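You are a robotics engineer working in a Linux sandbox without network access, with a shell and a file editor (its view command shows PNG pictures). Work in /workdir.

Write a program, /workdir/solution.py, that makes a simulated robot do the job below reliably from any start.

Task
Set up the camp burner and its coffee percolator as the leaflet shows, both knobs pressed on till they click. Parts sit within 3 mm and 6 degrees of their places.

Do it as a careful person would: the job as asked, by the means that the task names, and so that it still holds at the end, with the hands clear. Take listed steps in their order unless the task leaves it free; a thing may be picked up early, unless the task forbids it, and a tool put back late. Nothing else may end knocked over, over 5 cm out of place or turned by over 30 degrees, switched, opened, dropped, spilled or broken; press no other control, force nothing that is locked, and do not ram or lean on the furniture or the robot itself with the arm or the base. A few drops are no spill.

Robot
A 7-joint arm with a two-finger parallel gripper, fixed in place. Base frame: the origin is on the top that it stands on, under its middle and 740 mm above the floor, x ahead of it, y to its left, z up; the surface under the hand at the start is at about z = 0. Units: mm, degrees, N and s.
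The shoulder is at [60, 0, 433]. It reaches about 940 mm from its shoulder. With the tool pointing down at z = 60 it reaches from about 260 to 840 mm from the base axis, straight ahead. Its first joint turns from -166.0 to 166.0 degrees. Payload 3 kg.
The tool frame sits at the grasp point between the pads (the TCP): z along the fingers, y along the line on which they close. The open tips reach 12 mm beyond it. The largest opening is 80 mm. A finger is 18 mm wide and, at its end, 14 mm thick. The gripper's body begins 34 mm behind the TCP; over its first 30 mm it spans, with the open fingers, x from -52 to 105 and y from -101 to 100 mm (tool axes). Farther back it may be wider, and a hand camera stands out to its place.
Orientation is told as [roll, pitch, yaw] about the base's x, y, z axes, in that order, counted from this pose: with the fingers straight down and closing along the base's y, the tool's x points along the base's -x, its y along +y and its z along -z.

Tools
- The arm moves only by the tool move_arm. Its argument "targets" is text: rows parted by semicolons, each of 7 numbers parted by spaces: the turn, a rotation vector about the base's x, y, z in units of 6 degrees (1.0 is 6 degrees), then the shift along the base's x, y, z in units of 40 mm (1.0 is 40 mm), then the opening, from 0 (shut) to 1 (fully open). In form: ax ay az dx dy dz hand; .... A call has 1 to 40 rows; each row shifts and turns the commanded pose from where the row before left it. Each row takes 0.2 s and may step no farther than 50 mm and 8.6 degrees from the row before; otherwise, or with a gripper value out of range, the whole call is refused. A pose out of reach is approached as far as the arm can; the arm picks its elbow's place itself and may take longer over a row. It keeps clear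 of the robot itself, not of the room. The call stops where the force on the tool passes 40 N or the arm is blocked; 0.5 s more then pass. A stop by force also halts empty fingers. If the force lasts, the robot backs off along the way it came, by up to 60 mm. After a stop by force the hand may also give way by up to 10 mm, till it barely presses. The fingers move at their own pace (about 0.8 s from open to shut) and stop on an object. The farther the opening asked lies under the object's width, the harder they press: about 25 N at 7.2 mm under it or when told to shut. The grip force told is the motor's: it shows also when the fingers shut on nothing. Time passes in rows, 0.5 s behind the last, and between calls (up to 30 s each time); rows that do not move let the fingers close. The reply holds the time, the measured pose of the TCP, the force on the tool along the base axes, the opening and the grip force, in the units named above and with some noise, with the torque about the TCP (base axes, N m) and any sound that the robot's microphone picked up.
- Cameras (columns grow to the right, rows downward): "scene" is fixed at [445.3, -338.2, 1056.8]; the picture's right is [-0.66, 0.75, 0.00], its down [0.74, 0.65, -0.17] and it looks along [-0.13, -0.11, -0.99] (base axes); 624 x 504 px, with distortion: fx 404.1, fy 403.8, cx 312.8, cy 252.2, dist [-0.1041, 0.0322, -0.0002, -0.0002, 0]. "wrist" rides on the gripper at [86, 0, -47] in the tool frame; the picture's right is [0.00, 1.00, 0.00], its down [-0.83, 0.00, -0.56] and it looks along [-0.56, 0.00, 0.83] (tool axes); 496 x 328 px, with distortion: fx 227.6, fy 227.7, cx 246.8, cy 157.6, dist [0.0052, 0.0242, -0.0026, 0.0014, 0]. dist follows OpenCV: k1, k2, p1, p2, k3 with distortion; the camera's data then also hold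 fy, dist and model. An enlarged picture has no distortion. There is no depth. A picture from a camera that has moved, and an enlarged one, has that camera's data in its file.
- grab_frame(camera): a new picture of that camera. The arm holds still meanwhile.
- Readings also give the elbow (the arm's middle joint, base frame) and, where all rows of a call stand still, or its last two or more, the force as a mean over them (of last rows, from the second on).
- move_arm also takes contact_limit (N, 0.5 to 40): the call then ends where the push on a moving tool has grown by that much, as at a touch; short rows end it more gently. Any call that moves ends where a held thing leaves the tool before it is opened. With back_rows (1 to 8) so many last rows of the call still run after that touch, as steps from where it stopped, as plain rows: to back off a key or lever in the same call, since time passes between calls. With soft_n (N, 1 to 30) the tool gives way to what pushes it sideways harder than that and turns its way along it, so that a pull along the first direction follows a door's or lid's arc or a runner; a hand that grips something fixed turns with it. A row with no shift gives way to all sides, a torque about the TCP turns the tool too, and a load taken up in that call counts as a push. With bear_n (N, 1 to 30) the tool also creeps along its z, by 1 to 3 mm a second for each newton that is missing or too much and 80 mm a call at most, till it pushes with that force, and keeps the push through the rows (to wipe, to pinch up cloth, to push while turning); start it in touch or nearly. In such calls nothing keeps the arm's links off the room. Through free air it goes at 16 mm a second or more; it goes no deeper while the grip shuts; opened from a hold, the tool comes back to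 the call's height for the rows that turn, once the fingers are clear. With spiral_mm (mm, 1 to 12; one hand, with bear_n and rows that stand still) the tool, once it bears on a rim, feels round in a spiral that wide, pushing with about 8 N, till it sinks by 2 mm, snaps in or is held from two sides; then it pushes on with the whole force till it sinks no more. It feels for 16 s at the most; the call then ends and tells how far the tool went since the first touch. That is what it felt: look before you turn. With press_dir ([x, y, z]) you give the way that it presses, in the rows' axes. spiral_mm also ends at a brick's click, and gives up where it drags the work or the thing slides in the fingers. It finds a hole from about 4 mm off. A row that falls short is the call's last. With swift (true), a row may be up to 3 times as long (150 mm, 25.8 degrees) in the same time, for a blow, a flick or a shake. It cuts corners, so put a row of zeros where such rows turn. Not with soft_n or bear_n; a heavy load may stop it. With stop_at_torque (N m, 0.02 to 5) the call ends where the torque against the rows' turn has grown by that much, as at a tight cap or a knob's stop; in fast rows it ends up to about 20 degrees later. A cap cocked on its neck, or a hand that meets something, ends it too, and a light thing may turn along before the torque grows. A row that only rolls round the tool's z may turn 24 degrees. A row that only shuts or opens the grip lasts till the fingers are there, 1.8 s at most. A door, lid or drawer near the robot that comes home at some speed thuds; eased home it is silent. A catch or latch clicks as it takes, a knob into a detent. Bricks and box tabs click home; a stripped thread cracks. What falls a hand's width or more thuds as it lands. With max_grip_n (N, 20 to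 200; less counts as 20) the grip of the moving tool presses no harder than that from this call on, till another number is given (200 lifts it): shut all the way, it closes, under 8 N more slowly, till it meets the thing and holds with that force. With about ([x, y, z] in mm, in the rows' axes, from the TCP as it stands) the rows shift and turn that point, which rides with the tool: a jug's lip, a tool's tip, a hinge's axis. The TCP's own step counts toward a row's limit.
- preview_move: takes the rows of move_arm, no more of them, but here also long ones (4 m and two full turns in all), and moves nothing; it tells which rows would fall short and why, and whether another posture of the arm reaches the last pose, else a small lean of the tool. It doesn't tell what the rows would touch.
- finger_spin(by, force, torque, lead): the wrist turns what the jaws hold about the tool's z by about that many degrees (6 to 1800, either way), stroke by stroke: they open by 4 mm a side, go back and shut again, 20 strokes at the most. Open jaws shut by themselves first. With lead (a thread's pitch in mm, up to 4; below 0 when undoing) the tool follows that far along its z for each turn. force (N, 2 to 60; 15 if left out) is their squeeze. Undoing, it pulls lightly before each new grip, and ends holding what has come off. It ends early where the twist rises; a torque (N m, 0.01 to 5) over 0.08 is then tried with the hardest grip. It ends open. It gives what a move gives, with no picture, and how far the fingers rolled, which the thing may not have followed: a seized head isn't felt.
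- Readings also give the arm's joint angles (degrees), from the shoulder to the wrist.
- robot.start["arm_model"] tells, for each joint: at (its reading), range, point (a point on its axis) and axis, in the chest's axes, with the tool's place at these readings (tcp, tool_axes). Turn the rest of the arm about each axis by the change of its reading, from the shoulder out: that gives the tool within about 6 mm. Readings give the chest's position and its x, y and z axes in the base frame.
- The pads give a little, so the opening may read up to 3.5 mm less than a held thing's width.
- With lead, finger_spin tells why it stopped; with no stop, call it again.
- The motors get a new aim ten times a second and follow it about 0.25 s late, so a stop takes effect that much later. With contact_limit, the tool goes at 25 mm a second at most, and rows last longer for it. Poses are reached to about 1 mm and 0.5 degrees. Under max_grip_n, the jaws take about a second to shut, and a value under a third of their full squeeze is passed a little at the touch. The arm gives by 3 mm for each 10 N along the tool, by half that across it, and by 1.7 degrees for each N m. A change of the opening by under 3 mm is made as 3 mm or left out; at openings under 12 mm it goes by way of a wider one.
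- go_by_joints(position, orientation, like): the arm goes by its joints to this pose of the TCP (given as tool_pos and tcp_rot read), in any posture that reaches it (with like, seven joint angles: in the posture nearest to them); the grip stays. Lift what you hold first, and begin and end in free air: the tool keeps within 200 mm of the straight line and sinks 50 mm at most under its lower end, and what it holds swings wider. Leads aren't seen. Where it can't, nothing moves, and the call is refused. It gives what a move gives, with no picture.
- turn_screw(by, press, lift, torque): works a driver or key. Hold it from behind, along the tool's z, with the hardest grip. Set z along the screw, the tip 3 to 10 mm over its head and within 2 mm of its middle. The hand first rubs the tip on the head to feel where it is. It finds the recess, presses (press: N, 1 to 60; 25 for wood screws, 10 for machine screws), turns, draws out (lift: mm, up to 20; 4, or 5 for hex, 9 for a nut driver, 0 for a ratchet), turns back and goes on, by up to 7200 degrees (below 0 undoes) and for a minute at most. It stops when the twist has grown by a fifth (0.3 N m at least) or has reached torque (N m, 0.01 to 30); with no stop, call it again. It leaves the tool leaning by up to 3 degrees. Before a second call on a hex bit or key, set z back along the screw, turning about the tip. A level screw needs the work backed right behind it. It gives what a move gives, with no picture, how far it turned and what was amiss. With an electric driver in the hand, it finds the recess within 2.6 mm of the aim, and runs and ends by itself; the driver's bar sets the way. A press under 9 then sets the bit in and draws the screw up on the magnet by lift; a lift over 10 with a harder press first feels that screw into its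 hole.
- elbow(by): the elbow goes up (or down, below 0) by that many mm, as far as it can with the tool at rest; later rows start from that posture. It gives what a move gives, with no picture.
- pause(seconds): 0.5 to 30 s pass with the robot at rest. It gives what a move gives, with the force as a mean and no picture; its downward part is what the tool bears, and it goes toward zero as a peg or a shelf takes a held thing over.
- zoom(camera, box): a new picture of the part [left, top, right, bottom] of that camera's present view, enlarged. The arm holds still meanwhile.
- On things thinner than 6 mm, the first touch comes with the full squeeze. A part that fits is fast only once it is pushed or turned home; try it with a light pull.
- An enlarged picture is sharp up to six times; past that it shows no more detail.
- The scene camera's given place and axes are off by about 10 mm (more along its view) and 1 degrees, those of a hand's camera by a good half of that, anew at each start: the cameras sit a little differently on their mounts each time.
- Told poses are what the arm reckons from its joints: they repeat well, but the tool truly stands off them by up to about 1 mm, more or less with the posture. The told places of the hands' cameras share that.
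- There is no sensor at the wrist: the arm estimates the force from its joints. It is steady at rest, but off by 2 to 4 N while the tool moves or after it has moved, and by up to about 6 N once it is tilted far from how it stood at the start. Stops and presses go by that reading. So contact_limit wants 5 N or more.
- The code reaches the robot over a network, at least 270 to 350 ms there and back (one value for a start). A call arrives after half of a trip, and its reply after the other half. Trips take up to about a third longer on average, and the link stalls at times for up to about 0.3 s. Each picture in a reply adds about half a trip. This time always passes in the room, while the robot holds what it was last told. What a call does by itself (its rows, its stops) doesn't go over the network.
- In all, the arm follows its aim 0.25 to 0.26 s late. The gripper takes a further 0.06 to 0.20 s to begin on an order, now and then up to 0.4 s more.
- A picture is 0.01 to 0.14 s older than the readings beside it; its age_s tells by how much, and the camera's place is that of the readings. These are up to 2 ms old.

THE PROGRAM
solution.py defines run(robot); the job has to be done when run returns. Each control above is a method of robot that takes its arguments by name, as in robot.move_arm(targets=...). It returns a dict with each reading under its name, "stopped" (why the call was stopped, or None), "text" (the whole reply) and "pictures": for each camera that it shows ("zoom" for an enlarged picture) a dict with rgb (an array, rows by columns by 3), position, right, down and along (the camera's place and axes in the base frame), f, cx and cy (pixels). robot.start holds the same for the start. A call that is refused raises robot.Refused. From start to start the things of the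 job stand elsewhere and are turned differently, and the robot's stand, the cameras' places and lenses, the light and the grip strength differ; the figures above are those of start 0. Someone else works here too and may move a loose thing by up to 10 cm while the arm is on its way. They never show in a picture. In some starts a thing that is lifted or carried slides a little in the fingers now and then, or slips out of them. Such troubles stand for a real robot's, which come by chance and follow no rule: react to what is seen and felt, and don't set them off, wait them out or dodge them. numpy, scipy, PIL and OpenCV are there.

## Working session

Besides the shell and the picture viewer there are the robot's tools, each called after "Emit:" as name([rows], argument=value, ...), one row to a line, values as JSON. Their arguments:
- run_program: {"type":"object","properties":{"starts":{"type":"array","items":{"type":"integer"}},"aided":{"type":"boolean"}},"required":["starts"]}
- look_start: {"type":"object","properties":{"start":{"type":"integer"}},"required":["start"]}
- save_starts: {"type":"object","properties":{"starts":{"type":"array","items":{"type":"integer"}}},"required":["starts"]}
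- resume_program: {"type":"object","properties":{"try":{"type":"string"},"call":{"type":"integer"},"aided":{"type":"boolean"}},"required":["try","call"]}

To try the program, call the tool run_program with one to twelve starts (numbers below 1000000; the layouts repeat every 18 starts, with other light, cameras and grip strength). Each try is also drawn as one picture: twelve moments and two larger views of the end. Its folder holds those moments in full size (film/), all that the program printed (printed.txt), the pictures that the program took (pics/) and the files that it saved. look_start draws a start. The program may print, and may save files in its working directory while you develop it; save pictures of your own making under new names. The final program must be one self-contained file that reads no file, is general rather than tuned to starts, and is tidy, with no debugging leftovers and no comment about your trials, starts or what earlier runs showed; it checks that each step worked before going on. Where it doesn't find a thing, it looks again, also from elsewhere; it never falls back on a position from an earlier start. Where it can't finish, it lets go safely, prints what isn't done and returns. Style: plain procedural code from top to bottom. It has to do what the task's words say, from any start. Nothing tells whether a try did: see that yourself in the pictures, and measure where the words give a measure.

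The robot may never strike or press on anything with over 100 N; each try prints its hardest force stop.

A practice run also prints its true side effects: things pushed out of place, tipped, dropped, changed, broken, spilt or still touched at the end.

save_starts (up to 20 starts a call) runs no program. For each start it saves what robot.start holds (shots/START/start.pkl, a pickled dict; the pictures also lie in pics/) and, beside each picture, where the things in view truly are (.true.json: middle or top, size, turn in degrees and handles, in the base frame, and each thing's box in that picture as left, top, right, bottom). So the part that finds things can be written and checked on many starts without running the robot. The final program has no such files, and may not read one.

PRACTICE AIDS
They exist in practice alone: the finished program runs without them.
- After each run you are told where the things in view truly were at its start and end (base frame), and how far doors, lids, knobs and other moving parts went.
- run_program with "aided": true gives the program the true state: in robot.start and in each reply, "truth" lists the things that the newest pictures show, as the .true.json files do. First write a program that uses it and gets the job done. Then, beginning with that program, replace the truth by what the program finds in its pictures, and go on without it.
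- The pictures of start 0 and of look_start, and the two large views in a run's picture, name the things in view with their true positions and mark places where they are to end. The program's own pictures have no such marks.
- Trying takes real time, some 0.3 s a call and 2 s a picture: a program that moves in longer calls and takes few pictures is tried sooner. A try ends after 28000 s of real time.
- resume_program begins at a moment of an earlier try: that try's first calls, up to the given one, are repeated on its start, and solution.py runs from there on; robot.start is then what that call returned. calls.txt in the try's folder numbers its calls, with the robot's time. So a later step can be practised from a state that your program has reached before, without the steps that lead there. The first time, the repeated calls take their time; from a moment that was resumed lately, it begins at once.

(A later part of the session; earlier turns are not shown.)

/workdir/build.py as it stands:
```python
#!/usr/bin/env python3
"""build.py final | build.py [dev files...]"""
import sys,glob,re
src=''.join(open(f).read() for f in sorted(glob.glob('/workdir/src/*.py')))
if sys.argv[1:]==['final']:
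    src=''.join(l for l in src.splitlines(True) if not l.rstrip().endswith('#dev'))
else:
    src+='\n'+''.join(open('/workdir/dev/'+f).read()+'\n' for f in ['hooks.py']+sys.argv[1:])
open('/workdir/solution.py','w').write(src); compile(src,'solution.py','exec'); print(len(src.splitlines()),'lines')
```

```bash
cd /workdir; for r in $(ls runs | tail -2); do echo "== $r"; grep -E 'pot|POT|side|handle|drawing|before|knobbed|Error|line' runs/$r/log.txt | grep -v TRUTH | cut -c1-190 | sed 's/  */ /g' | awk '{ $2=""; print }' ; done
```

```text
== 062_start114
394.1  c201 p63 look pot 0.90 err [-0.7 -1. -0.3] tilt 0/0 yaw -0
394.1  c201 p63 hold pot cost 1.9 (0, 0, 3) of 185
411.3  c205 p64 look pot 0.68 err [ 0.4 -0. -0.1] tilt 1/0 yaw -0
432.5  c213 p65 in hand pot q 0.34 0.51 [-0.1 0.1 0.3 0.2 -0. 0. ] [-0.8 0.1 -0.7 0.4 0.6 -0.7] err [20.3 1.8 -0.7] tilt 0/0 yaw 151 WRONG
445.4  c217 p67 in hand pot q 0.71 0.73 [ 0.1 -0. -0.6 -0.1 -0.1 0.3] [ 0.1 -0.2 -0.7 -0.1 -0.1 0.4] err [-0.2 -0.4 -0. ] tilt 0/0 yaw 1
484.8  c234 p71 side q 0.78 0.73 [ 2.3 -3.2 0.1 -0.1 -0.1 7.5]
484.8  c234 p71 side q 0.90 0.74 [ 3. -2.9 0. -0.1 -0. 7.2]
484.8  c234 p71 side q 0.84 0.71 [ 2.6 -2.3 0.1 -0.1 -0. 6.8]
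484.8  c234 p71 POT OFF [ 2.7 -2.8 0.1 -0.1 -0.1 7.2] err [-0.9 -0.2 0.1] tilt 0/0 yaw -1 err [-1.2 -0.6 0.2] tilt 0/0 yaw -0
522.4  c251 p76 target pot q 0.91 [ 0. -0.4 -0.1 0. -0. 0.1]
671.1  c323 p94 target pot q 0.80 [ 0.3 -0. 0.1 0. 0.1 -0.2]
805.3  c378 p106 side q 0.75 0.82 [ 3. -3.5 -0. -0.2 -0.2 8. ]
805.3  c378 p106 side q 0.91 0.79 [ 3.4 -2.8 0. -0.2 -0.2 7.5]
805.3  c378 p106 side q 0.78 0.83 [ 3.1 -2.2 0. -0.2 -0.2 6.9]
805.3  c378 p106 POT OFF [ 3.2 -2.8 -0. -0.2 -0.2 7.5] err [-1. -0.3 0.1] tilt 0/0 yaw -1 err [-1. -0.6 0.2] tilt 0/0 yaw -0
805.3  c378 p106 handle [2.7 3.7 4.9]
825.9  c383 p107 before 0.64 [-1.3 0.6 0. 0. -0. 0.3]
838.4  c390 p108 drawing 0.70 [ 0.7 0.3 0. 0. 0. -0.2] [-0.8 0.1 1.2]
844.4  c394 p109 drawing 0.62 [-0.1 0.4 -0. 0. 0. -0.4] [-0.7 1.1 1. ]
873.3  c406 p112 side q 0.77 0.81 [ 0.2 -0.9 -0.2 -0. -0.1 1.2]
873.3  c406 p112 side q 0.96 0.79 [ 0.2 -0.5 -0.3 -0. -0.1 0.3]
873.3  c406 p112 side q 0.81 0.83 [-0.2 0.1 -0.2 -0. -0. -0.3]
873.3  c406 p112 POT OFF [ 0.1 -0.4 -0.2 -0. -0.1 0.4] err [-1. -0.2 0.4] tilt 0/0 yaw -1 err [-1. -0.5 0.2] tilt 0/0 yaw -0
873.3  c407 p113 check knobbed lid q 0.78 0 [ 0.5 -0.3 -0.4 0.2 0. -0. ] at [ 454. -185. 192.] tilt 0
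== 063_start117
389.3  c203 p63 look pot 0.94 err [ 0.1 -1. -0.1] tilt 0/0 yaw -0
389.3  c203 p63 hold pot cost 2.1 (0, 0, 25) of 136
406.0  c207 p64 look pot 0.70 err [-0.2 -0.3 0.3] tilt 0/0 yaw 0
424.0  c215 p65 in hand pot q 0.72 0.73 [-0.7 -0.1 -0.2 -0.4 -0.1 0.1] [-0.9 -0. -0.3 -0.4 -0.2 0. ] err [ 0.1 0.2 -0.3] tilt 0/1 yaw 0
459.9  c232 p69 side q 0.78 0.71 [ 0.3 -0.3 0. 0.1 0. -40.2]
459.9  c232 p69 side q 0.92 0.77 [ -0.3 0.4 -0.2 0.2 0.1 -40. ]
459.9  c232 p69 side q 0.84 0.78 [ -0.6 -0.5 0.1 0.1 0. -40.3]
459.9  c232 p69 POT OFF [ -0.2 -0.1 -0. 0.1 0. -40.2] err [ 0.4 -0.4 -0.1] tilt 0/0 yaw 0 err [ 0. 0.6 -0.1] tilt 0/0 yaw -0
459.9  c232 p69 LOSE pot [ 181. -479. 138.]
471.1  c235 p70 zoom for pot 0.37
471.1  c236 p71 zoom for pot 0.35
581.4  c246 p75 located pot 0.00 [ 207. -461. 51.] err [ 8.7 -2.3 -104.4] tilt 164/0 yaw -79 WRONG
634.8  c255 p78 located pot 0.17 [ 203. -488. 55.] err [ 31.7 -7.7 -83.9] tilt 88/0 yaw -103 WRONG
688.1  c264 p81 located pot 0.78 [ 181. -479. 138.] err [ 0.9 -0.3 -0. ] tilt 0/0 yaw -0
722.8  c268 p83 look pot 0.90 err [ 0.9 -0.6 -0.4] tilt 0/0 yaw -0
722.8  c268 p83 hold pot cost 1.9 (0, 0, 2) of 177
744.4  c272 p84 look pot 0.71 err [ 0. -0.3 -0.5] tilt 0/0 yaw 0
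760.4  c280 p85 in hand pot q 0.71 0.71 [-0.2 -0.1 -0.1 0. -0. 0.1] [-0.3 -0.1 -0.1 0. -0.1 0.1] err [ 0.3 -0.2 -0.2] tilt 0/0 yaw 0
793.5  c297 p89 side q 0.74 0.74 [-0.6 -2.9 -0.1 0.1 -0. -7.6]
793.5  c297 p89 side q 0.94 0.77 [-0.9 -2.2 -0.2 0.1 0. -7.9]
793.5  c297 p89 side q 0.84 0.76 [-1.2 -2.8 0. 0. -0. -8.1]
793.5  c297 p89 POT OFF [-0.9 -2.6 -0.1 0.1 -0. -7.9] err [ 0.7 0.1 -0. ] tilt 0/0 yaw -0 err [ 0.2 0.5 -0.1] tilt 0/0 yaw 0
836.6  c314 p94 target pot q 0.82 [-0. 0.2 -0. -0. 0.2 0.2]
991.8  c386 p112 target pot q 0.75 [-0.4 0.3 0. 0.1 -0.1 -0. ]
1100.1  c436 p123 side q 0.71 0.83 [ 0.3 -1.7 0. 0.1 -0.1 -7.5]
1100.1  c436 p123 side q 0.93 0.80 [-0.1 -1.3 0. 0.1 -0.1 -7.8]
1100.1  c436 p123 side q 0.84 0.85 [-0.4 -2.3 0. 0.1 -0.1 -8.3]
1100.1  c436 p123 POT OFF [-0.1 -1.8 0. 0.1 -0.1 -7.9] err [ 1.1 -0.5 -0.1] tilt 0/0 yaw -0 err [ 0.4 0.7 -0.1] tilt 0/0 yaw -0
1100.1  c436 p123 handle [2.1 4.5 inf]
1121.7  c441 p124 before 0.66 [-0.7 -0.8 0. 0. 0. -0. ]
1133.9  c448 p125 drawing 0.70 [ 0.1 -0.5 -0. -0. 0. 0.3] [-0.3 0.4 1. ]
1158.7  c460 p128 side q 0.80 0.79 [-0.2 -1.1 -0.2 0.1 -0. 0.4]
1158.7  c460 p128 side q 0.94 0.75 [-0.1 -1. -0.2 0.1 -0. -0. ]
1158.7  c460 p128 side q 0.85 0.90 [-0.5 -1.9 -0.2 0. -0. -0.6]
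1158.7  c460 p128 POT OFF [-0.3 -1.3 -0.2 0.1 -0. -0.1] err [0.6 0. 0.1] tilt 0/0 yaw 0 err [ 0.3 0.6 -0.1] tilt 0/0 yaw -0
1158.7  c461 p129 check knobbed lid q 0.79 0 [ 0.2 1. 0.1 -0. 0.3 -0. ] at [ 182. -477. 192.] tilt 0
```

```bash
cd /workdir && rm -rf tmp/src_v9 && cp -r src tmp/src_v9 && ./build.py && df -h /workdir | tail -1
```

```text
2057 lines
/dev/vda        252G  2.9G   79G   4% /
```

Emit:
run_program(starts=[125,126,127,128,129,130,131,132,133,134,135,136])

```text
start 125: the program ran to its end; ended at 798 s after 365 calls; force stops 0; side effects: none; picture: runs/064_start125/film.png
truly, at the start (base frame, mm): camp burner middle [158.0, -499.0, 24.0], turned -57.0 degrees; burner head middle [-61.0, -377.0, 23.0], turned -45.0 degrees; burner cap middle [-29.0, -308.0, 16.0], turned 177.0 degrees; pot support middle [-14.0, -439.0, 35.0], turned -45.0 degrees; pot support middle [22.0, -403.0, 35.0], turned -45.0 degrees; pot support middle [57.0, -368.0, 35.0], turned -45.0 degrees; coffee pot middle [359.0, -570.0, 68.0], turned -15.0 degrees; pump stem middle [128.0, -334.0, 68.0], turned 134.0 degrees; coffee basket middle [410.0, -713.0, 27.0], turned -45.0 degrees; spreader plate middle [329.0, -788.0, 14.0], turned 72.0 degrees; pot lid middle [200.0, -681.0, 19.0], turned -52.0 degrees; gas knob middle [-72.0, -446.0, 12.0], turned 79.0 degrees; lid knob middle [90.0, -227.0, 21.0], turned -140.0 degrees; burner board middle [16.0, -327.0, 12.0], turned -45.0 degrees
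truly, at the end (base frame, mm): camp burner middle [158.0, -499.0, 24.0], turned -57.0 degrees; pot support middle [176.0, -533.0, 61.0], turned -87.0 degrees; pot support middle [135.0, -470.0, 61.0], turned 152.0 degrees; pot support middle [210.0, -466.0, 61.0], turned 33.0 degrees; coffee pot middle [180.0, -499.0, 138.0], turned -57.0 degrees; pot lid middle [174.0, -490.0, 203.0], turned -94.0 degrees; gas knob middle [98.0, -538.0, 34.0], turned 66.0 degrees; lid knob middle [174.0, -490.0, 215.0], turned -122.0 degrees; burner board middle [16.0, -327.0, 12.0], turned -45.0 degrees; percolator leaflet middle [491.0, -330.0, 133.0], turned -47.0 degrees; coffee pot board middle [341.0, -652.0, 4.0], turned -45.0 degrees

start 126: the program ran to its end; ended at 786 s after 372 calls; force stops 0; side effects: none; picture: runs/064_start126/film.png
truly, at the start (base frame, mm): camp burner middle [177.0, -487.0, 24.0], turned 84.0 degrees; burner head middle [93.0, -807.0, 21.0], turned 120.0 degrees; burner cap middle [216.0, -722.0, 16.0], turned 163.0 degrees; pot support middle [268.0, -651.0, 35.0], turned 90.0 degrees; pot support middle [218.0, -651.0, 35.0], turned 90.0 degrees; pot support middle [168.0, -651.0, 35.0], turned 90.0 degrees; coffee pot middle [100.0, -293.0, 68.0], turned 120.0 degrees; pump stem middle [35.0, -670.0, 68.0], turned 177.0 degrees; coffee basket middle [165.0, -156.0, 27.0], turned 90.0 degrees; spreader plate middle [298.0, -130.0, 14.0], turned 91.0 degrees; pot lid middle [245.0, -308.0, 19.0], turned 90.0 degrees; gas knob middle [115.0, -623.0, 16.0], turned -137.0 degrees; lid knob middle [23.0, -785.0, 18.0], turned -96.0 degrees; coffee pot board middle [170.0, -248.0, 4.0], turned 90.0 degrees
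truly, at the end (base frame, mm): camp burner middle [177.0, -487.0, 24.0], turned 84.0 degrees; pot support middle [184.0, -450.0, 61.0], turned 54.0 degrees; pot support middle [177.0, -525.0, 61.0], turned -66.0 degrees; pot support middle [116.0, -480.0, 61.0], turned 174.0 degrees; coffee pot middle [161.0, -473.0, 138.0], turned 85.0 degrees; pot lid middle [161.0, -484.0, 203.0], turned 70.0 degrees; gas knob middle [249.0, -494.0, 34.0], turned 21.0 degrees; lid knob middle [161.0, -484.0, 215.0], turned -130.0 degrees; percolator leaflet middle [-132.0, -503.0, 133.0], turned 88.0 degrees; burner board middle [167.0, -708.0, 12.0], turned 90.0 degrees; coffee pot board middle [170.0, -248.0, 4.0], turned 90.0 degrees

start 127: the program ran to its end; ended at 928 s after 426 calls; force stops 1, the hardest at 40 N; side effects: none; picture: runs/064_start127/film.png
truly, at the start (base frame, mm): camp burner middle [506.0, 157.0, 24.0], turned 41.0 degrees; burner head middle [484.0, -18.0, 13.0], turned -148.0 degrees; burner cap middle [177.0, 63.0, 16.0], turned 60.0 degrees; pot support middle [437.0, 3.0, 35.0], turned 45.0 degrees; pot support middle [401.0, 39.0, 35.0], turned 45.0 degrees; pot support middle [366.0, 74.0, 35.0], turned 45.0 degrees; coffee pot middle [461.0, 356.0, 66.0], turned 46.0 degrees; pump stem middle [320.0, 163.0, 68.0], turned 155.0 degrees; coffee basket middle [715.0, 416.0, 27.0], turned 38.0 degrees; spreader plate middle [798.0, 362.0, 14.0], turned 114.0 degrees; pot lid middle [664.0, 234.0, 19.0], turned 111.0 degrees; gas knob middle [231.0, 27.0, 16.0], turned -174.0 degrees; lid knob middle [291.0, -49.0, 21.0], turned 22.0 degrees; percolator leaflet middle [236.0, 416.0, 133.0], turned 35.0 degrees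; burner board middle [325.0, 33.0, 12.0], turned 45.0 degrees
truly, at the end (base frame, mm): camp burner middle [506.0, 157.0, 24.0], turned 42.0 degrees; pot support middle [538.0, 180.0, 61.0], turned 12.0 degrees; pot support middle [480.0, 129.0, 61.0], turned -109.0 degrees; pot support middle [465.0, 203.0, 61.0], turned 131.0 degrees; coffee pot middle [503.0, 179.0, 138.0], turned 41.0 degrees; pot lid middle [495.0, 171.0, 203.0], turned 104.0 degrees; gas knob middle [554.0, 104.0, 34.0], turned 171.0 degrees; lid knob middle [495.0, 171.0, 215.0], turned 43.0 degrees; burner board middle [324.0, 34.0, 12.0], turned 45.0 degrees; percolator leaflet middle [236.0, 416.0, 133.0], turned 35.0 degrees; coffee pot board middle [646.0, 356.0, 4.0], turned 38.0 degrees

start 128: the program ran to its end; ended at 1330 s after 495 calls; force stops 0; side effects: none; picture: runs/064_start128/film.png
truly, at the start (base frame, mm): camp burner middle [459.0, -204.0, 24.0], turned 4.0 degrees; burner head middle [200.0, -123.0, 21.0], turned 91.0 degrees; burner cap middle [209.0, -366.0, 13.0], turned -39.0 degrees; pot support middle [280.0, -321.0, 35.0], turned 0.0 degrees; pot support middle [280.0, -271.0, 35.0], turned 0.0 degrees; pot support middle [280.0, -221.0, 35.0], turned 0.0 degrees; coffee pot middle [650.0, -164.0, 68.0], turned 33.0 degrees; pump stem middle [287.0, -136.0, 68.0], turned 0.0 degrees; coffee basket middle [790.0, -223.0, 27.0], turned 3.0 degrees; spreader plate middle [800.0, -310.0, 14.0], turned -175.0 degrees; pot lid middle [620.0, -345.0, 19.0], turned -40.0 degrees; gas knob middle [146.0, -147.0, 16.0], turned -107.0 degrees; lid knob middle [277.0, -73.0, 18.0], turned 22.0 degrees; percolator leaflet middle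 [397.0, 78.0, 133.0], turned -1.0 degrees
truly, at the end (base frame, mm): camp burner middle [459.0, -204.0, 24.0], turned 4.0 degrees; pot support middle [497.0, -205.0, 61.0], turned -26.0 degrees; pot support middle [422.0, -211.0, 61.0], turned -146.0 degrees; pot support middle [454.0, -142.0, 61.0], turned 94.0 degrees; coffee pot middle [470.0, -185.0, 138.0], turned 5.0 degrees; pot lid middle [459.0, -187.0, 203.0], turned -50.0 degrees; gas knob middle [465.0, -275.0, 34.0], turned -88.0 degrees; lid knob middle [459.0, -187.0, 215.0], turned 41.0 degrees; percolator leaflet middle [397.0, 78.0, 133.0], turned -1.0 degrees; burner board middle [222.0, -221.0, 12.0], turned 1.0 degrees; coffee pot board middle [699.0, -232.0, 4.0], turned 3.0 degrees

start 129: the program ran to its end; ended at 881 s after 387 calls; force stops 0; side effects: none; picture: runs/064_start129/film.png
truly, at the start (base frame, mm): camp burner middle [142.0, -489.0, 24.0], turned 95.0 degrees; burner head middle [269.0, -722.0, 23.0], turned 90.0 degrees; burner cap middle [139.0, -809.0, 16.0], turned 72.0 degrees; pot support middle [278.0, -645.0, 35.0], turned 90.0 degrees; pot support middle [228.0, -645.0, 35.0], turned 90.0 degrees; pot support middle [178.0, -645.0, 35.0], turned 90.0 degrees; coffee pot middle [116.0, -297.0, 68.0], turned 118.0 degrees; pump stem middle [93.0, -638.0, 68.0], turned 90.0 degrees; coffee basket middle [187.0, -163.0, 27.0], turned 88.0 degrees; spreader plate middle [283.0, -199.0, 14.0], turned 88.0 degrees; pot lid middle [292.0, -329.0, 19.0], turned 124.0 degrees; gas knob middle [228.0, -806.0, 16.0], turned 59.0 degrees; lid knob middle [73.0, -701.0, 21.0], turned 134.0 degrees; percolator leaflet middle [-139.0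, -576.0, 133.0], turned 80.0 degrees; coffee pot board middle [188.0, -255.0, 4.0], turned 88.0 degrees; burner board middle [178.0, -703.0, 12.0], turned 90.0 degrees
truly, at the end (base frame, mm): camp burner middle [142.0, -489.0, 24.0], turned 95.0 degrees; pot support middle [143.0, -451.0, 61.0], turned 65.0 degrees; pot support middle [150.0, -527.0, 61.0], turned -55.0 degrees; pot support middle [81.0, -495.0, 61.0], turned -175.0 degrees; coffee pot middle [123.0, -479.0, 138.0], turned 95.0 degrees; pot lid middle [124.0, -490.0, 203.0], turned 9.0 degrees; gas knob middle [214.0, -483.0, 34.0], turned -26.0 degrees; lid knob middle [124.0, -490.0, 215.0], turned 2.0 degrees; percolator leaflet middle [-139.0, -576.0, 133.0], turned 80.0 degrees; burner board middle [178.0, -703.0, 12.0], turned 90.0 degrees

start 130: the program ran to its end; ended at 886 s after 393 calls; force stops 0; side effects: none; picture: runs/064_start130/film.png
truly, at the start (base frame, mm): camp burner middle [455.0, -215.0, 24.0], turned 131.0 degrees; burner head middle [681.0, -468.0, 21.0], turned 89.0 degrees; burner cap middle [725.0, -388.0, 16.0], turned 148.0 degrees; pot support middle [671.0, -277.0, 35.0], turned 130.0 degrees; pot support middle [633.0, -309.0, 35.0], turned 130.0 degrees; pot support middle [595.0, -341.0, 35.0], turned 130.0 degrees; coffee pot middle [278.0, -137.0, 68.0], turned 165.0 degrees; pump stem middle [462.0, -426.0, 64.0], turned 49.0 degrees; coffee basket middle [227.0, 6.0, 27.0], turned 135.0 degrees; spreader plate middle [260.0, 138.0, 10.0], turned -155.0 degrees; pot lid middle [391.0, -45.0, 19.0], turned 135.0 degrees; gas knob middle [737.0, -307.0, 16.0], turned 30.0 degrees; lid knob middle [582.0, -515.0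, 21.0], turned -9.0 degrees; percolator leaflet middle [184.0, -394.0, 133.0], turned 122.0 degrees; coffee pot board middle [296.0, -55.0, 4.0], turned 135.0 degrees; burner board middle [632.0, -385.0, 12.0], turned 130.0 degrees
truly, at the end (base frame, mm): camp burner middle [455.0, -215.0, 24.0], turned 131.0 degrees; burner head middle [442.0, -226.0, 48.0], turned -95.0 degrees; pot support middle [433.0, -184.0, 61.0], turned 101.0 degrees; pot support middle [483.0, -241.0, 61.0], turned -18.0 degrees; pot support middle [410.0, -256.0, 61.0], turned -138.0 degrees; coffee pot middle [434.0, -217.0, 138.0], turned 132.0 degrees; pot lid middle [442.0, -226.0, 203.0], turned -92.0 degrees; gas knob middle [509.0, -167.0, 34.0], turned 41.0 degrees; lid knob middle [442.0, -226.0, 215.0], turned 169.0 degrees; burner board middle [632.0, -385.0, 12.0], turned 130.0 degrees; percolator leaflet middle [184.0, -394.0, 133.0], turned 122.0 degrees; coffee pot board middle [296.0, -55.0, 4.0], turned 135.0 degrees

start 131: the program ran to its end; ended at 883 s after 393 calls; force stops 0; side effects: none; picture: runs/064_start131/film.png
truly, at the start (base frame, mm): camp burner middle [214.0, -485.0, 24.0], turned 84.0 degrees; burner head middle [353.0, -752.0, 21.0], turned 133.0 degrees; burner cap middle [76.0, -818.0, 13.0], turned 15.0 degrees; pot support middle [320.0, -650.0, 35.0], turned 90.0 degrees; pot support middle [270.0, -650.0, 35.0], turned 90.0 degrees; pot support middle [220.0, -650.0, 35.0], turned 90.0 degrees; coffee pot middle [136.0, -338.0, 68.0], turned -179.0 degrees; pump stem middle [200.0, -737.0, 68.0], turned 58.0 degrees; coffee basket middle [281.0, -84.0, 23.0], turned -65.0 degrees; spreader plate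 middle [370.0, -195.0, 11.0], turned 7.0 degrees; pot lid middle [338.0, -316.0, 19.0], turned 173.0 degrees; gas knob middle [282.0, -600.0, 16.0], turned 98.0 degrees; lid knob middle [164.0, -661.0, 21.0], turned 32.0 degrees; coffee pot board middle [220.0, -248.0, 4.0], turned 90.0 degrees
truly, at the end (base frame, mm): camp burner middle [214.0, -485.0, 24.0], turned 84.0 degrees; pot support middle [221.0, -449.0, 61.0], turned 54.0 degrees; pot support middle [213.0, -524.0, 61.0], turned -66.0 degrees; pot support middle [153.0, -479.0, 61.0], turned 174.0 degrees; coffee pot middle [196.0, -472.0, 138.0], turned 84.0 degrees; pot lid middle [194.0, -483.0, 203.0], turned -133.0 degrees; gas knob middle [285.0, -493.0, 34.0], turned 3.0 degrees; lid knob middle [194.0, -483.0, 215.0], turned 26.0 degrees; percolator leaflet middle [-96.0, -596.0, 133.0], turned 99.0 degrees; burner board middle [220.0, -707.0, 12.0], turned 90.0 degrees; coffee pot board middle [220.0, -248.0, 4.0], turned 90.0 degrees

start 132: the program ran to its end; ended at 1371 s after 376 calls; force stops 1, the hardest at 40 N; side effects: none; picture: runs/064_start132/film.png
truly, at the start (base frame, mm): camp burner middle [454.0, -203.0, 24.0], turned 0.0 degrees; burner head middle [223.0, -310.0, 23.0], turned 0.0 degrees; burner cap middle [156.0, -205.0, 16.0], turned -4.0 degrees; pot support middle [300.0, -320.0, 35.0], turned 0.0 degrees; pot support middle [300.0, -270.0, 35.0], turned 0.0 degrees; pot support middle [300.0, -220.0, 35.0], turned 0.0 degrees; coffee pot middle [666.0, -134.0, 68.0], turned 28.0 degrees; pump stem middle [220.0, -59.0, 64.0], turned -84.0 degrees; coffee basket middle [801.0, -204.0, 27.0], turned -2.0 degrees; spreader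 plate middle [824.0, -335.0, 14.0], turned -78.0 degrees; pot lid middle [602.0, -303.0, 19.0], turned -88.0 degrees; gas knob middle [369.0, -352.0, 12.0], turned 105.0 degrees; lid knob middle [342.0, -169.0, 21.0], turned -106.0 degrees; percolator leaflet middle [381.0, 90.0, 133.0], turned 5.0 degrees; burner board middle [243.0, -220.0, 12.0], turned 0.0 degrees; coffee pot board middle [709.0, -206.0, 4.0], turned -2.0 degrees
truly, at the end (base frame, mm): camp burner middle [454.0, -203.0, 24.0], turned 0.0 degrees; burner head middle [454.0, -185.0, 48.0], turned 165.0 degrees; burner cap middle [455.0, -185.0, 63.0], turned -4.0 degrees; pot support middle [300.0, -320.0, 35.0], turned 0.0 degrees; pot support middle [395.0, -291.0, 2.0], turned -31.0 degrees; pot support middle [454.0, -141.0, 61.0], turned 89.0 degrees; coffee pot middle [666.0, -134.0, 68.0], turned 28.0 degrees; coffee basket middle [801.0, -204.0, 27.0], turned -2.0 degrees; spreader plate middle [824.0, -335.0, 14.0], turned -78.0 degrees; pot lid middle [602.0, -303.0, 19.0], turned -88.0 degrees; gas knob middle [454.0, -275.0, 34.0], turned -51.0 degrees; lid knob middle [342.0, -169.0, 21.0], turned -106.0 degrees; burner board middle [243.0, -220.0, 12.0], turned 0.0 degrees; coffee pot board middle [709.0, -206.0, 4.0], turned -2.0 degrees; percolator leaflet middle [381.0, 90.0, 133.0], turned 5.0 degrees
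Not done: support 2, support 3, pot, pump stem, basket, spreader plate, lid, lid knob

start 133: the program ran to its end; ended at 1021 s after 433 calls; force stops 0; side effects: none; picture: runs/064_start133/film.png
truly, at the start (base frame, mm): camp burner middle [483.0, -184.0, 24.0], turned 133.0 degrees; burner head middle [701.0, -440.0, 21.0], turned 61.0 degrees; burner cap middle [671.0, -169.0, 13.0], turned 121.0 degrees; pot support middle [688.0, -243.0, 35.0], turned 135.0 degrees; pot support middle [652.0, -278.0, 35.0], turned 135.0 degrees; pot support middle [616.0, -313.0, 35.0], turned 135.0 degrees; coffee pot middle [313.0, -102.0, 68.0], turned 165.0 degrees; pump stem middle [550.0, -314.0, 68.0], turned 136.0 degrees; coffee basket middle [262.0, 42.0, 27.0], turned 135.0 degrees; spreader plate middle [344.0, 165.0, 13.0], turned 57.0 degrees; pot lid middle [426.0, -9.0, 19.0], turned 135.0 degrees; gas knob middle [618.0, -437.0, 16.0], turned -37.0 degrees; lid knob middle [834.0, -325.0, 18.0], turned -112.0 degrees; coffee pot board middle [331.0, -20.0, 4.0], turned 135.0 degrees
truly, at the end (base frame, mm): camp burner middle [483.0, -183.0, 24.0], turned 133.0 degrees; pot support middle [460.0, -153.0, 61.0], turned 104.0 degrees; pot support middle [512.0, -208.0, 61.0], turned -17.0 degrees; pot support middle [439.0, -226.0, 61.0], turned -137.0 degrees; coffee pot middle [463.0, -188.0, 138.0], turned 134.0 degrees; pot lid middle [470.0, -196.0, 203.0], turned 98.0 degrees; gas knob middle [535.0, -134.0, 34.0], turned 33.0 degrees; lid knob middle [470.0, -196.0, 215.0], turned 72.0 degrees; percolator leaflet middle [293.0, -439.0, 133.0], turned 153.0 degrees; burner board middle [657.0, -354.0, 12.0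], turned 135.0 degrees; coffee pot board middle [331.0, -20.0, 4.0], turned 135.0 degrees

start 134: the program ran to its end; ended at 805 s after 377 calls; force stops 1, the hardest at 40 N; side effects: none; picture: runs/064_start134/film.png
truly, at the start (base frame, mm): camp burner middle [145.0, -485.0, 24.0], turned 90.0 degrees; burner head middle [290.0, -583.0, 13.0], turned -171.0 degrees; burner cap middle [24.0, -798.0, 13.0], turned -47.0 degrees; pot support middle [275.0, -651.0, 35.0], turned 87.0 degrees; pot support middle [225.0, -649.0, 35.0], turned 87.0 degrees; pot support middle [175.0, -646.0, 35.0], turned 87.0 degrees; coffee pot middle [86.0, -325.0, 68.0], turned 156.0 degrees; pump stem middle [162.0, -707.0, 68.0], turned -160.0 degrees; coffee basket middle [177.0, -156.0, 27.0], turned 89.0 degrees; spreader plate middle [299.0, -139.0, 14.0], turned -3.0 degrees; pot lid middle [287.0, -315.0, 19.0], turned 117.0 degrees; gas knob middle [100.0, -806.0, 16.0], turned 17.0 degrees; lid knob middle [188.0, -807.0, 21.0], turned 25.0 degrees; percolator leaflet middle [-149.0, -585.0, 133.0], turned 89.0 degrees
truly, at the end (base frame, mm): camp burner middle [145.0, -485.0, 24.0], turned 90.0 degrees; pot support middle [149.0, -448.0, 61.0], turned 60.0 degrees; pot support middle [148.0, -523.0, 61.0], turned -60.0 degrees; pot support middle [84.0, -486.0, 61.0], turned 180.0 degrees; coffee pot middle [127.0, -474.0, 138.0], turned 90.0 degrees; pot lid middle [128.0, -486.0, 203.0], turned 163.0 degrees; gas knob middle [217.0, -485.0, 34.0], turned -57.0 degrees; lid knob middle [128.0, -486.0, 215.0], turned 176.0 degrees; percolator leaflet middle [-149.0, -585.0, 133.0], turned 89.0 degrees; burner board middle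 [173.0, -703.0, 12.0], turned 87.0 degrees; coffee pot board middle [181.0, -248.0, 4.0], turned 89.0 degrees

start 135: the program ran to its end; ended at 824 s after 366 calls; force stops 0; side effects: none; picture: runs/064_start135/film.png
truly, at the start (base frame, mm): camp burner middle [199.0, -480.0, 24.0], turned 88.0 degrees; burner head middle [123.0, -719.0, 21.0], turned 3.0 degrees; burner cap middle [75.0, -800.0, 13.0], turned -27.0 degrees; pot support middle [320.0, -650.0, 35.0], turned 90.0 degrees; pot support middle [270.0, -650.0, 35.0], turned 90.0 degrees; pot support middle [220.0, -650.0, 35.0], turned 90.0 degrees; coffee pot middle [150.0, -293.0, 68.0], turned 120.0 degrees; pump stem middle [94.0, -633.0, 68.0], turned -150.0 degrees; coffee basket middle [215.0, -156.0, 27.0], turned 90.0 degrees; spreader plate middle [311.0, -143.0, 14.0], turned -101.0 degrees; pot lid middle [341.0, -315.0, 19.0], turned 141.0 degrees; gas knob middle [266.0, -799.0, 16.0], turned 69.0 degrees; lid knob middle [221.0, -595.0, 21.0], turned -24.0 degrees; percolator leaflet middle [-119.0, -488.0, 133.0], turned 87.0 degrees; burner board middle [220.0, -707.0, 12.0], turned 90.0 degrees; coffee pot board middle [220.0, -248.0, 4.0], turned 90.0 degrees
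truly, at the end (base frame, mm): camp burner middle [199.0, -480.0, 24.0], turned 88.0 degrees; burner head middle [181.0, -479.0, 48.0], turned -134.0 degrees; pot support middle [203.0, -442.0, 61.0], turned 58.0 degrees; pot support middle [201.0, -518.0, 61.0], turned -62.0 degrees; pot support middle [137.0, -478.0, 61.0], turned 178.0 degrees; coffee pot middle [181.0, -468.0, 138.0], turned 88.0 degrees; pot lid middle [181.0, -480.0, 203.0], turned 69.0 degrees; gas knob middle [271.0, -482.0, 34.0], turned -38.0 degrees; lid knob middle [181.0, -480.0, 215.0], turned 179.0 degrees; percolator leaflet middle [-119.0, -488.0, 133.0], turned 87.0 degrees; burner board middle [220.0, -707.0, 12.0], turned 90.0 degrees; coffee pot board middle [220.0, -248.0, 4.0], turned 90.0 degrees

start 136: the program ran to its end; ended at 984 s after 432 calls; force stops 0; side effects: none; picture: runs/064_start136/film.png
truly, at the start (base frame, mm): camp burner middle [189.0, -497.0, 24.0], turned 91.0 degrees; burner head middle [341.0, -737.0, 22.0], turned 147.0 degrees; burner cap middle [197.0, -732.0, 16.0], turned -72.0 degrees; pot support middle [320.0, -662.0, 35.0], turned 87.0 degrees; pot support middle [270.0, -659.0, 35.0], turned 87.0 degrees; pot support middle [220.0, -657.0, 35.0], turned 87.0 degrees; coffee pot middle [128.0, -293.0, 68.0], turned 112.0 degrees; pump stem middle [136.0, -645.0, 68.0], turned 87.0 degrees; coffee basket middle [212.0, -166.0, 27.0], turned 82.0 degrees; spreader plate middle [340.0, -165.0, 14.0], turned -7.0 degrees; pot lid middle [300.0, -334.0, 19.0], turned -152.0 degrees; gas knob middle [180.0, -808.0, 16.0], turned -146.0 degrees; lid knob middle [117.0, -761.0, 21.0], turned -141.0 degrees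; percolator leaflet middle [-124.0, -480.0, 133.0], turned 103.0 degrees; coffee pot board middle [204.0, -258.0, 4.0], turned 82.0 degrees
truly, at the end (base frame, mm): camp burner middle [189.0, -497.0, 24.0], turned 91.0 degrees; pot support middle [193.0, -460.0, 61.0], turned 61.0 degrees; pot support middle [193.0, -536.0, 61.0], turned -59.0 degrees; pot support middle [127.0, -498.0, 61.0], turned -179.0 degrees; coffee pot middle [171.0, -487.0, 138.0], turned 90.0 degrees; pot lid middle [172.0, -498.0, 203.0], turned 70.0 degrees; gas knob middle [261.0, -497.0, 34.0], turned 140.0 degrees; lid knob middle [172.0, -498.0, 215.0], turned 143.0 degrees; burner board middle [218.0, -714.0, 12.0], turned 87.0 degrees; percolator leaflet middle [-124.0, -480.0, 133.0], turned 103.0 degrees; coffee pot board middle [204.0, -258.0, 4.0], turned 82.0 degrees
```

```bash
cd /workdir; ./lg 064_start132 250
```

```text
326 c132 p50 target burner head q .82 [1.4 -.7 .1 0 0 0]
366 c155 p55 in hand support 1 q .47 .65 [0 -.1 0 0 0 -.3] [-1.8 -.1 -1.8 -.1 -4.5 -.7] at [453. -134. 77.] tilt 0
403 c177 p60 < move_arm [315.4, -267.6, 113.3] [-.1, -.6, -.2] .0 row 4: the held thing left the tool
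403 c177 p60 put down support 2 [309. -270. 8.] 1.549668107935536 lean 0 low 8
403 c177 p60 LOST support 2
403 c177 p60 LOSE support 2 [300. -267. 35.]
503 c192 p67 located support 2 .82 [272. -301. 8.] at [300. -303. 11.] tilt 90
572 c205 p75 PUSH support 2 [-.5 .9 0] [267. -287. 27.] True
601 c212 p75 LOSE support 2 [252. -267. 11.]
696 c227 p82 located support 2 .81 [254. -270. 7.] at [282. -273. 11.] tilt 90
742 c234 p86 hold support 2 cost 21.1 (0, 180, 0) of 8 lean 90
769 c244 p87 put down support 2 [416. -325. 2.] 18.89096822020082 lean 90 low -0
790 c251 p87 LOSE support 2 [425. -348. 35.]
888 c266 p94 located support 2 .75 [434. -350. 6.] at [417. -327. 3.] tilt 90
934 c276 p100 hold support 2 cost 20.5 (15, 0, 0) of 15 lean 90
961 c286 p101 put down support 2 [425. -326. 2.] 18.872015406888934 lean 90 low 0
977 c293 p101 LOSE support 2 [440. -342. 35.]
1074 c308 p108 located support 2 .72 [447. -342. 7.] at [424. -326. 3.] tilt 90
1125 c318 p114 hold support 2 cost 20.6 (15, 0, 0) of 13 lean 90
1156 c328 p115 put down support 2 [471. -344. 2.] 18.90500424223812 lean 90 low 0
1172 c335 p115 LOSE support 2 [492. -341. 35.]
1279 c350 p122 located support 2 .79 [499. -342. 6.] at [472. -344. 3.] tilt 90
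1316 c357 p126 hold support 2 cost 18.0 (48, 0, 1) of 1 lean 4
1334 c365 p127 down [1.5 .3 1.5 -.1 0 -.2]
1347 c368 p127 < move_arm [426.9, -260.8, 136.0] [-.7, 1.1, -3.1] 14.8 stops so far: 1 row 23: the arm was blocked (upper arm on something outside)
1347 c368 p127 put down support 2 [472. -345. 7.] inf lean 90 low 4
1351 c369 p127 < move_arm [427.9, -262.3, 202.9] [-.2, -.1, -2.2] 14.8 stops so far: 2 row 6: the arm was blocked
1360 c370 p127 < move_arm [427.7, -262.4, 82.6] [1.2, .4, -2.6] 14.8 stops so far: 2
1361 c371 p127 < move_arm [428.4, -261.4, 74.7] [.3, -.3, -3.1] 14.8 row 5: the force on the tool passed its limit at 40 N (the readings are from after the stop)
1371 c375 p127 < move_arm [438.9, -246.2, 168.2] [-1.4, -1.7, -.6] 21.8 hardest press of base, trunk or arm so far: 73 N row 4: the arm was blocked (upper arm on something outside)
```

```bash
cd /workdir && for s in 125 126 127 128 129 130 131 133 134 135 136; do echo "== $s"; ./lg 064_start$s | grep -v -E 'cast|look support' | cut -c1-130 | head -32; done
```

```text
== 125
270 c111 p39 in hand burner cap q .69 .83 [0 .3 .5 0 .1 0] [-.2 .2 1.2 .1 1. 0] at [174. -491. 90.] tilt 0
290 c123 p43 hold support 1 cost 9.1 (-20, 0, 0) of 1
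616 c276 p81 hold spreader plate cost 8.5 (38, 0, 5) of 2
624 c278 p81 arm room 2
629 c282 p82 arm room 2
748 c344 p97 check lid knob q .53 0 [1.1 -.3 .2 0 0 0] at [175. -492. 202.] tilt 0
== 126
359 c164 p56 in hand support 2 q .60 .77 [-.1 0 0 .1 .1 0] [-3.4 -.2 1.2 .1 -1.1 -.2] at [179. -531. 78.] tilt 0
551 c257 p80 hold basket cost 7.6 (30, 0, 20) of 12
585 c270 p83 target pump stem q .43 [2.7 -1.6 0 0 0 0]
585 c270 p83 target pump stem q .43 [2.7 -1.6 0 0 0 0]
725 c342 p101 in hand lid knob q .52 .51 [0 0 -.3 0 -.1 0] [-1. -.1 .7 -.2 -.5 -.1] at [160. -483. 243.] tilt 0
737 c350 p103 check lid knob q .49 0 [.6 -.6 .4 0 0 0] at [162. -485. 202.] tilt 0
== 127
171 c64 p25 < move_arm [553.7, 103.5, 54.5] [-.6, -.4, 3.4] .0 heard: snap row 3: the force on the tool passed its limit at 40 N (
230 c95 p34 hold burner cap cost 11.4 (47, 7, 1) of 3
274 c109 p37 target burner head q .00 [-3. -3. 0 0 0 0]
274 c109 p37 target burner head q .32 [-9.7 -9.8 0 0 0 0]
292 c121 p41 blocker pump stem
320 c134 p44 put down pump stem [261. 208. 0] .8333679561007594 lean 0 low 0
459 c213 p63 sunk [.1 .3 11.1 0 0 .1] [-.4 0 1.6] 4.1 False
463 c216 p64 in hand support 3 q .54 .67 [0 0 -.1 0 .1 0] [-4.3 0 .6 -.2 -2.1 .4] at [545. 181. 78.] tilt 0
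563 c257 p74 POT OFF [1.6 .5 .2 0 0 .5] at [493. 170. 78.] tilt 0 at [494. 171. 0] tilt 0
816 c378 p104 check lid knob q .49 0 [.5 .2 .4 0 0 0] at [493. 171. 202.] tilt 0
860 c399 p108 POT OFF [1.5 -.9 -.1 .2 -.2 .2] at [493. 172. 78.] tilt 0 at [494. 171. 0] tilt 0
== 128
134 c41 p24 hold gas knob cost 11.5 (47, 7, 17) of 1
198 c74 p31 blocker pump stem
233 c87 p34 put down pump stem [422. -347. 0] .8333619834807222 lean 0 low 0
379 c161 p52 in hand support 1 q .49 .48 [-.1 .6 -.1 .3 .1 .1] [-7.6 .3 5.2 -.1 -.6 -.5] at [454. -134. 77.] tilt 0
379 c162 p53 target burner q .94 [-1.3 .1 -.2 0 0 -.1]
468 c209 p64 in hand support 3 q .52 .57 [-.1 .6 -.1 .4 .1 0] [-6.7 .3 2.2 .1 -3.4 -.3] at [502. -209. 78.] tilt 1
530 c233 p70 in hand pot q .51 .67 [-.2 .1 -.2 0 .1 0] [-.3 .1 -1.8 .1 .2 -.5] at [456. -186. 118.] tilt 0
541 c237 p72 in hand pot q .52 .52 [0 -.1 -.1 0 0 .1] [0 -.2 -.1 0 0 .1] at [457. -186. 118.] tilt 0
579 c254 p76 POT OFF [.8 -.8 0 -.1 0 -125.2] at [456. -185. 78.] tilt 0 at [457. -186. 0] tilt 0
579 c254 p76 LOSE pot [456. -185. 138.]
724 c269 p83 located pot .19 [454. -189. 49.] at [382. -198. 53.] tilt 91
778 c278 p86 located pot .00 [476. -220. 51.] at [457. -184. 91.] tilt 161
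833 c287 p89 located pot .77 [456. -185. 138.] at [456. -185. 79.] tilt 0
== 129
297 c122 p43 hold support 1 cost 10.4 (38, 6, 0) of 1
307 c124 p43 arm room 4
311 c128 p44 arm room 5
665 c289 p84 target basket q .81 [1.4 -.6 .1 0 0 0]
814 c360 p101 POT OFF [-1.9 .3 0 .1 .1 -1.8] at [126. -491. 78.] tilt 0 at [124. -491. 0] tilt 0
== 130
328 c135 p46 in hand support 1 q .64 .86 [0 -.3 -.1 .1 .1 -.2] [-2. -.3 -.4 .1 -1.1 -.2] at [403. -261. 78.] tilt 0
576 c252 p76 hold basket cost 9.4 (30, 0, 22) of 13
766 c336 p96 in hand lid knob q .54 .50 [-.2 -.1 -.4 0 .1 0] [-5.6 0 5.2 -.1 4.9 0] at [441. -226. 244.] tilt 0
778 c344 p98 check lid knob q .51 0 [1.1 -.6 .3 -.1 .2 0] at [443. -227. 202.] tilt 0
== 131
245 c95 p37 hold burner cap cost 7.5 (38, 0, 2) of 3
288 c119 p43 blocker pot
327 c132 p46 put down pot [58. -338. 0] .834396867598581 lean 0 low 0
376 c158 p52 in hand support 1 q .67 .87 [0 .1 0 0 0 .1] [-2.3 0 -.1 .1 2. .8] at [145. -477. 77.] tilt 0
527 c230 p70 in hand pot q .37 .65 [-.2 -.2 0 .1 -.1 .4] [-1.5 .6 1.3 -.2 0 .4] at [196. -483. 118.] tilt 0
559 c247 p74 POT OFF [-.9 -1.6 .3 0 0 .5] at [196. -482. 78.] tilt 0 at [195. -484. 0] tilt 0
== 133
303 c125 p44 in hand support 1 q .46 .76 [0 .1 0 0 0 0] [5.7 .1 .1 0 11.8 -.1] at [433. -229. 77.] tilt 0
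346 c149 p50 in hand support 2 q .53 .78 [0 .1 -.1 0 0 -.1] [-3.3 .2 -.2 -.1 -1.7 0] at [519. -209. 78.] tilt 0
389 c173 p56 in hand support 3 q .43 .68 [.1 0 0 .1 0 .1] [-1.7 -.1 -.7 .1 -5.4 .3] at [459. -145. 77.] tilt 0
442 c197 p62 in hand pot q .34 .64 [0 0 0 -.2 .1 0] [4.4 -.7 3.3 .3 2.6 -.1] at [469. -196. 117.] tilt 0
566 c251 p75 < move_arm [263.5, 42.4, 81.1] [.5, .0, -1.3] .0 row 7: the held thing left the tool
566 c251 p75 GRASP FAILED .0
570 c253 p75 LOSE basket [262. 42. 27.]
642 c266 p82 located basket .99 [264. 42. 30.] at [265. 42. 8.] tilt 1
805 c337 p100 check lid q .82 0 [2.2 -.6 .2 0 -.1 0] at [472. -196. 192.] tilt 0
813 c341 p102 hold lid knob cost 12.3 (46, 0, 8) of 1
827 c343 p102 arm room 1
827 c345 p103 hold lid knob cost 7.1 (38, 0, 10) of 8
833 c347 p103 arm room 2
840 c353 p106 hold lid knob cost 12.0 (46, 0, 8) of 1
848 c355 p106 arm room 2
848 c357 p107 hold lid knob cost 9.2 (46, 0, 9) of 2
854 c359 p107 arm room -8
854 c359 p107 hold lid knob cost 9.3 (46, 0, 8) of 1
858 c363 p108 hold lid knob cost 7.2 (38, 0, 11) of 3
865 c365 p108 arm room -1
870 c369 p109 arm room 5
890 c376 p111 target lid q .97 [2.4 -.9 .1 0 0 0]
940 c402 p116 POT OFF [-3.1 .6 .2 .1 0 11.7] at [473. -196. 78.] tilt 0 at [470. -195. 0] tilt 0
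1007 c431 p123 check knobbed lid q .85 0 [-2.2 .3 -.2 -.1 .3 0] at [471. -196. 192.] tilt 0
== 134
188 c69 p28 < move_arm [217.1, -485.3, 54.3] [.5, -.1, -.8] .0 heard: snap row 4: the force on the tool passed its limit at 40 N (
320 c136 p45 in hand support 1 q .42 .72 [0 .1 0 .1 0 0] [-1.3 .2 -.3 .3 -.1 0] at [77. -486. 78.] tilt 0
327 c141 p46 sunk [-.6 -.3 10.9 .1 .2 .2] [-2. 1.1 .7] 4.1 False
374 c168 p53 in hand support 2 q .36 .65 [0 .1 0 .1 -.1 0] [-2.2 .2 -.4 .2 -.5 .2] at [154. -529. 78.] tilt 1
416 c192 p59 in hand support 3 q .49 .39 [0 .2 -.1 .3 0 .1] [15.3 -.1 3. .2 15.5 .1] at [154. -441. 77.] tilt 0
571 c261 p77 hold basket cost 7.3 (30, 0, 20) of 16
746 c348 p98 target lid q .85 [.5 -1.6 -.2 0 0 0]
754 c352 p98 sunk [-.5 -.5 2.5 -.3 .1 .1] [-2. -1.7 -1.7] 34.4 False
== 135
312 c132 p46 in hand support 1 q .74 .86 [-.2 .2 -.2 .1 .3 .2] [-4.3 .1 1.8 0 0 .1] at [130. -476. 77.] tilt 0
719 c323 p94 arm room 5
723 c327 p95 arm room 6
765 c342 p98 check lid knob q .54 0 [0 .2 .5 -.1 0 0] at [181. -478. 202.] tilt 0
== 136
211 c83 p32 < move_arm [342.8, -737.4, 60.5] [-.3, .9, .0] .0 row 5: the held thing left the tool
211 c83 p32 GRASP FAILED .0
215 c85 p32 LOSE burner head [342. -737. 21.]
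265 c100 p39 located burner head .82 [342. -738. 20.] at [341. -738. 9.] tilt 4
313 c121 p44 sunk [.4 0 10.2 0 -.1 0] [1. .7 .3] 47.2 False
358 c148 p51 in hand burner cap q .19 .71 [.1 -.1 0 0 -.1 0] [-.2 -.1 7. -.2 1.2 0] at [171. -497. 90.] tilt 0
375 c160 p55 hold support 1 cost 8.9 (38, 6, 0) of 1
407 c173 p57 in hand support 1 q .42 .46 [0 -.2 -.1 .1 .1 -.2] [0 -.2 -.3 .5 0 -.5] at [121. -498. 77.] tilt 0
454 c197 p63 in hand support 2 q .56 .69 [-.1 -.1 -.1 0 .1 -.1] [-1.6 -.1 -2.9 .1 -9.1 -.3] at [199. -541. 78.] tilt 0
729 c324 p94 < move_arm [340.6, -167.3, 144.8] [.8, 1.1, .6] .0 row 6: the held thing left the tool
729 c324 p94 put down spreader plate [340. -165. 8.] .8333337749786661 lean 0 low 8
729 c324 p94 LOST spreader plate
729 c324 p94 LOSE spreader plate [341. -167. 14.]
779 c339 p101 located spreader plate .80 [343. -165. 13.] at [343. -165. 7.] tilt 0
927 c408 p118 sunk [-.5 -.9 2.2 .2 0 .1] [-.7 1.8 1.7] 34.8 False
931 c411 p119 check lid knob q .48 0 [0 .1 .1 -.1 -.1 0] at [173. -497. 202.] tilt 0
```

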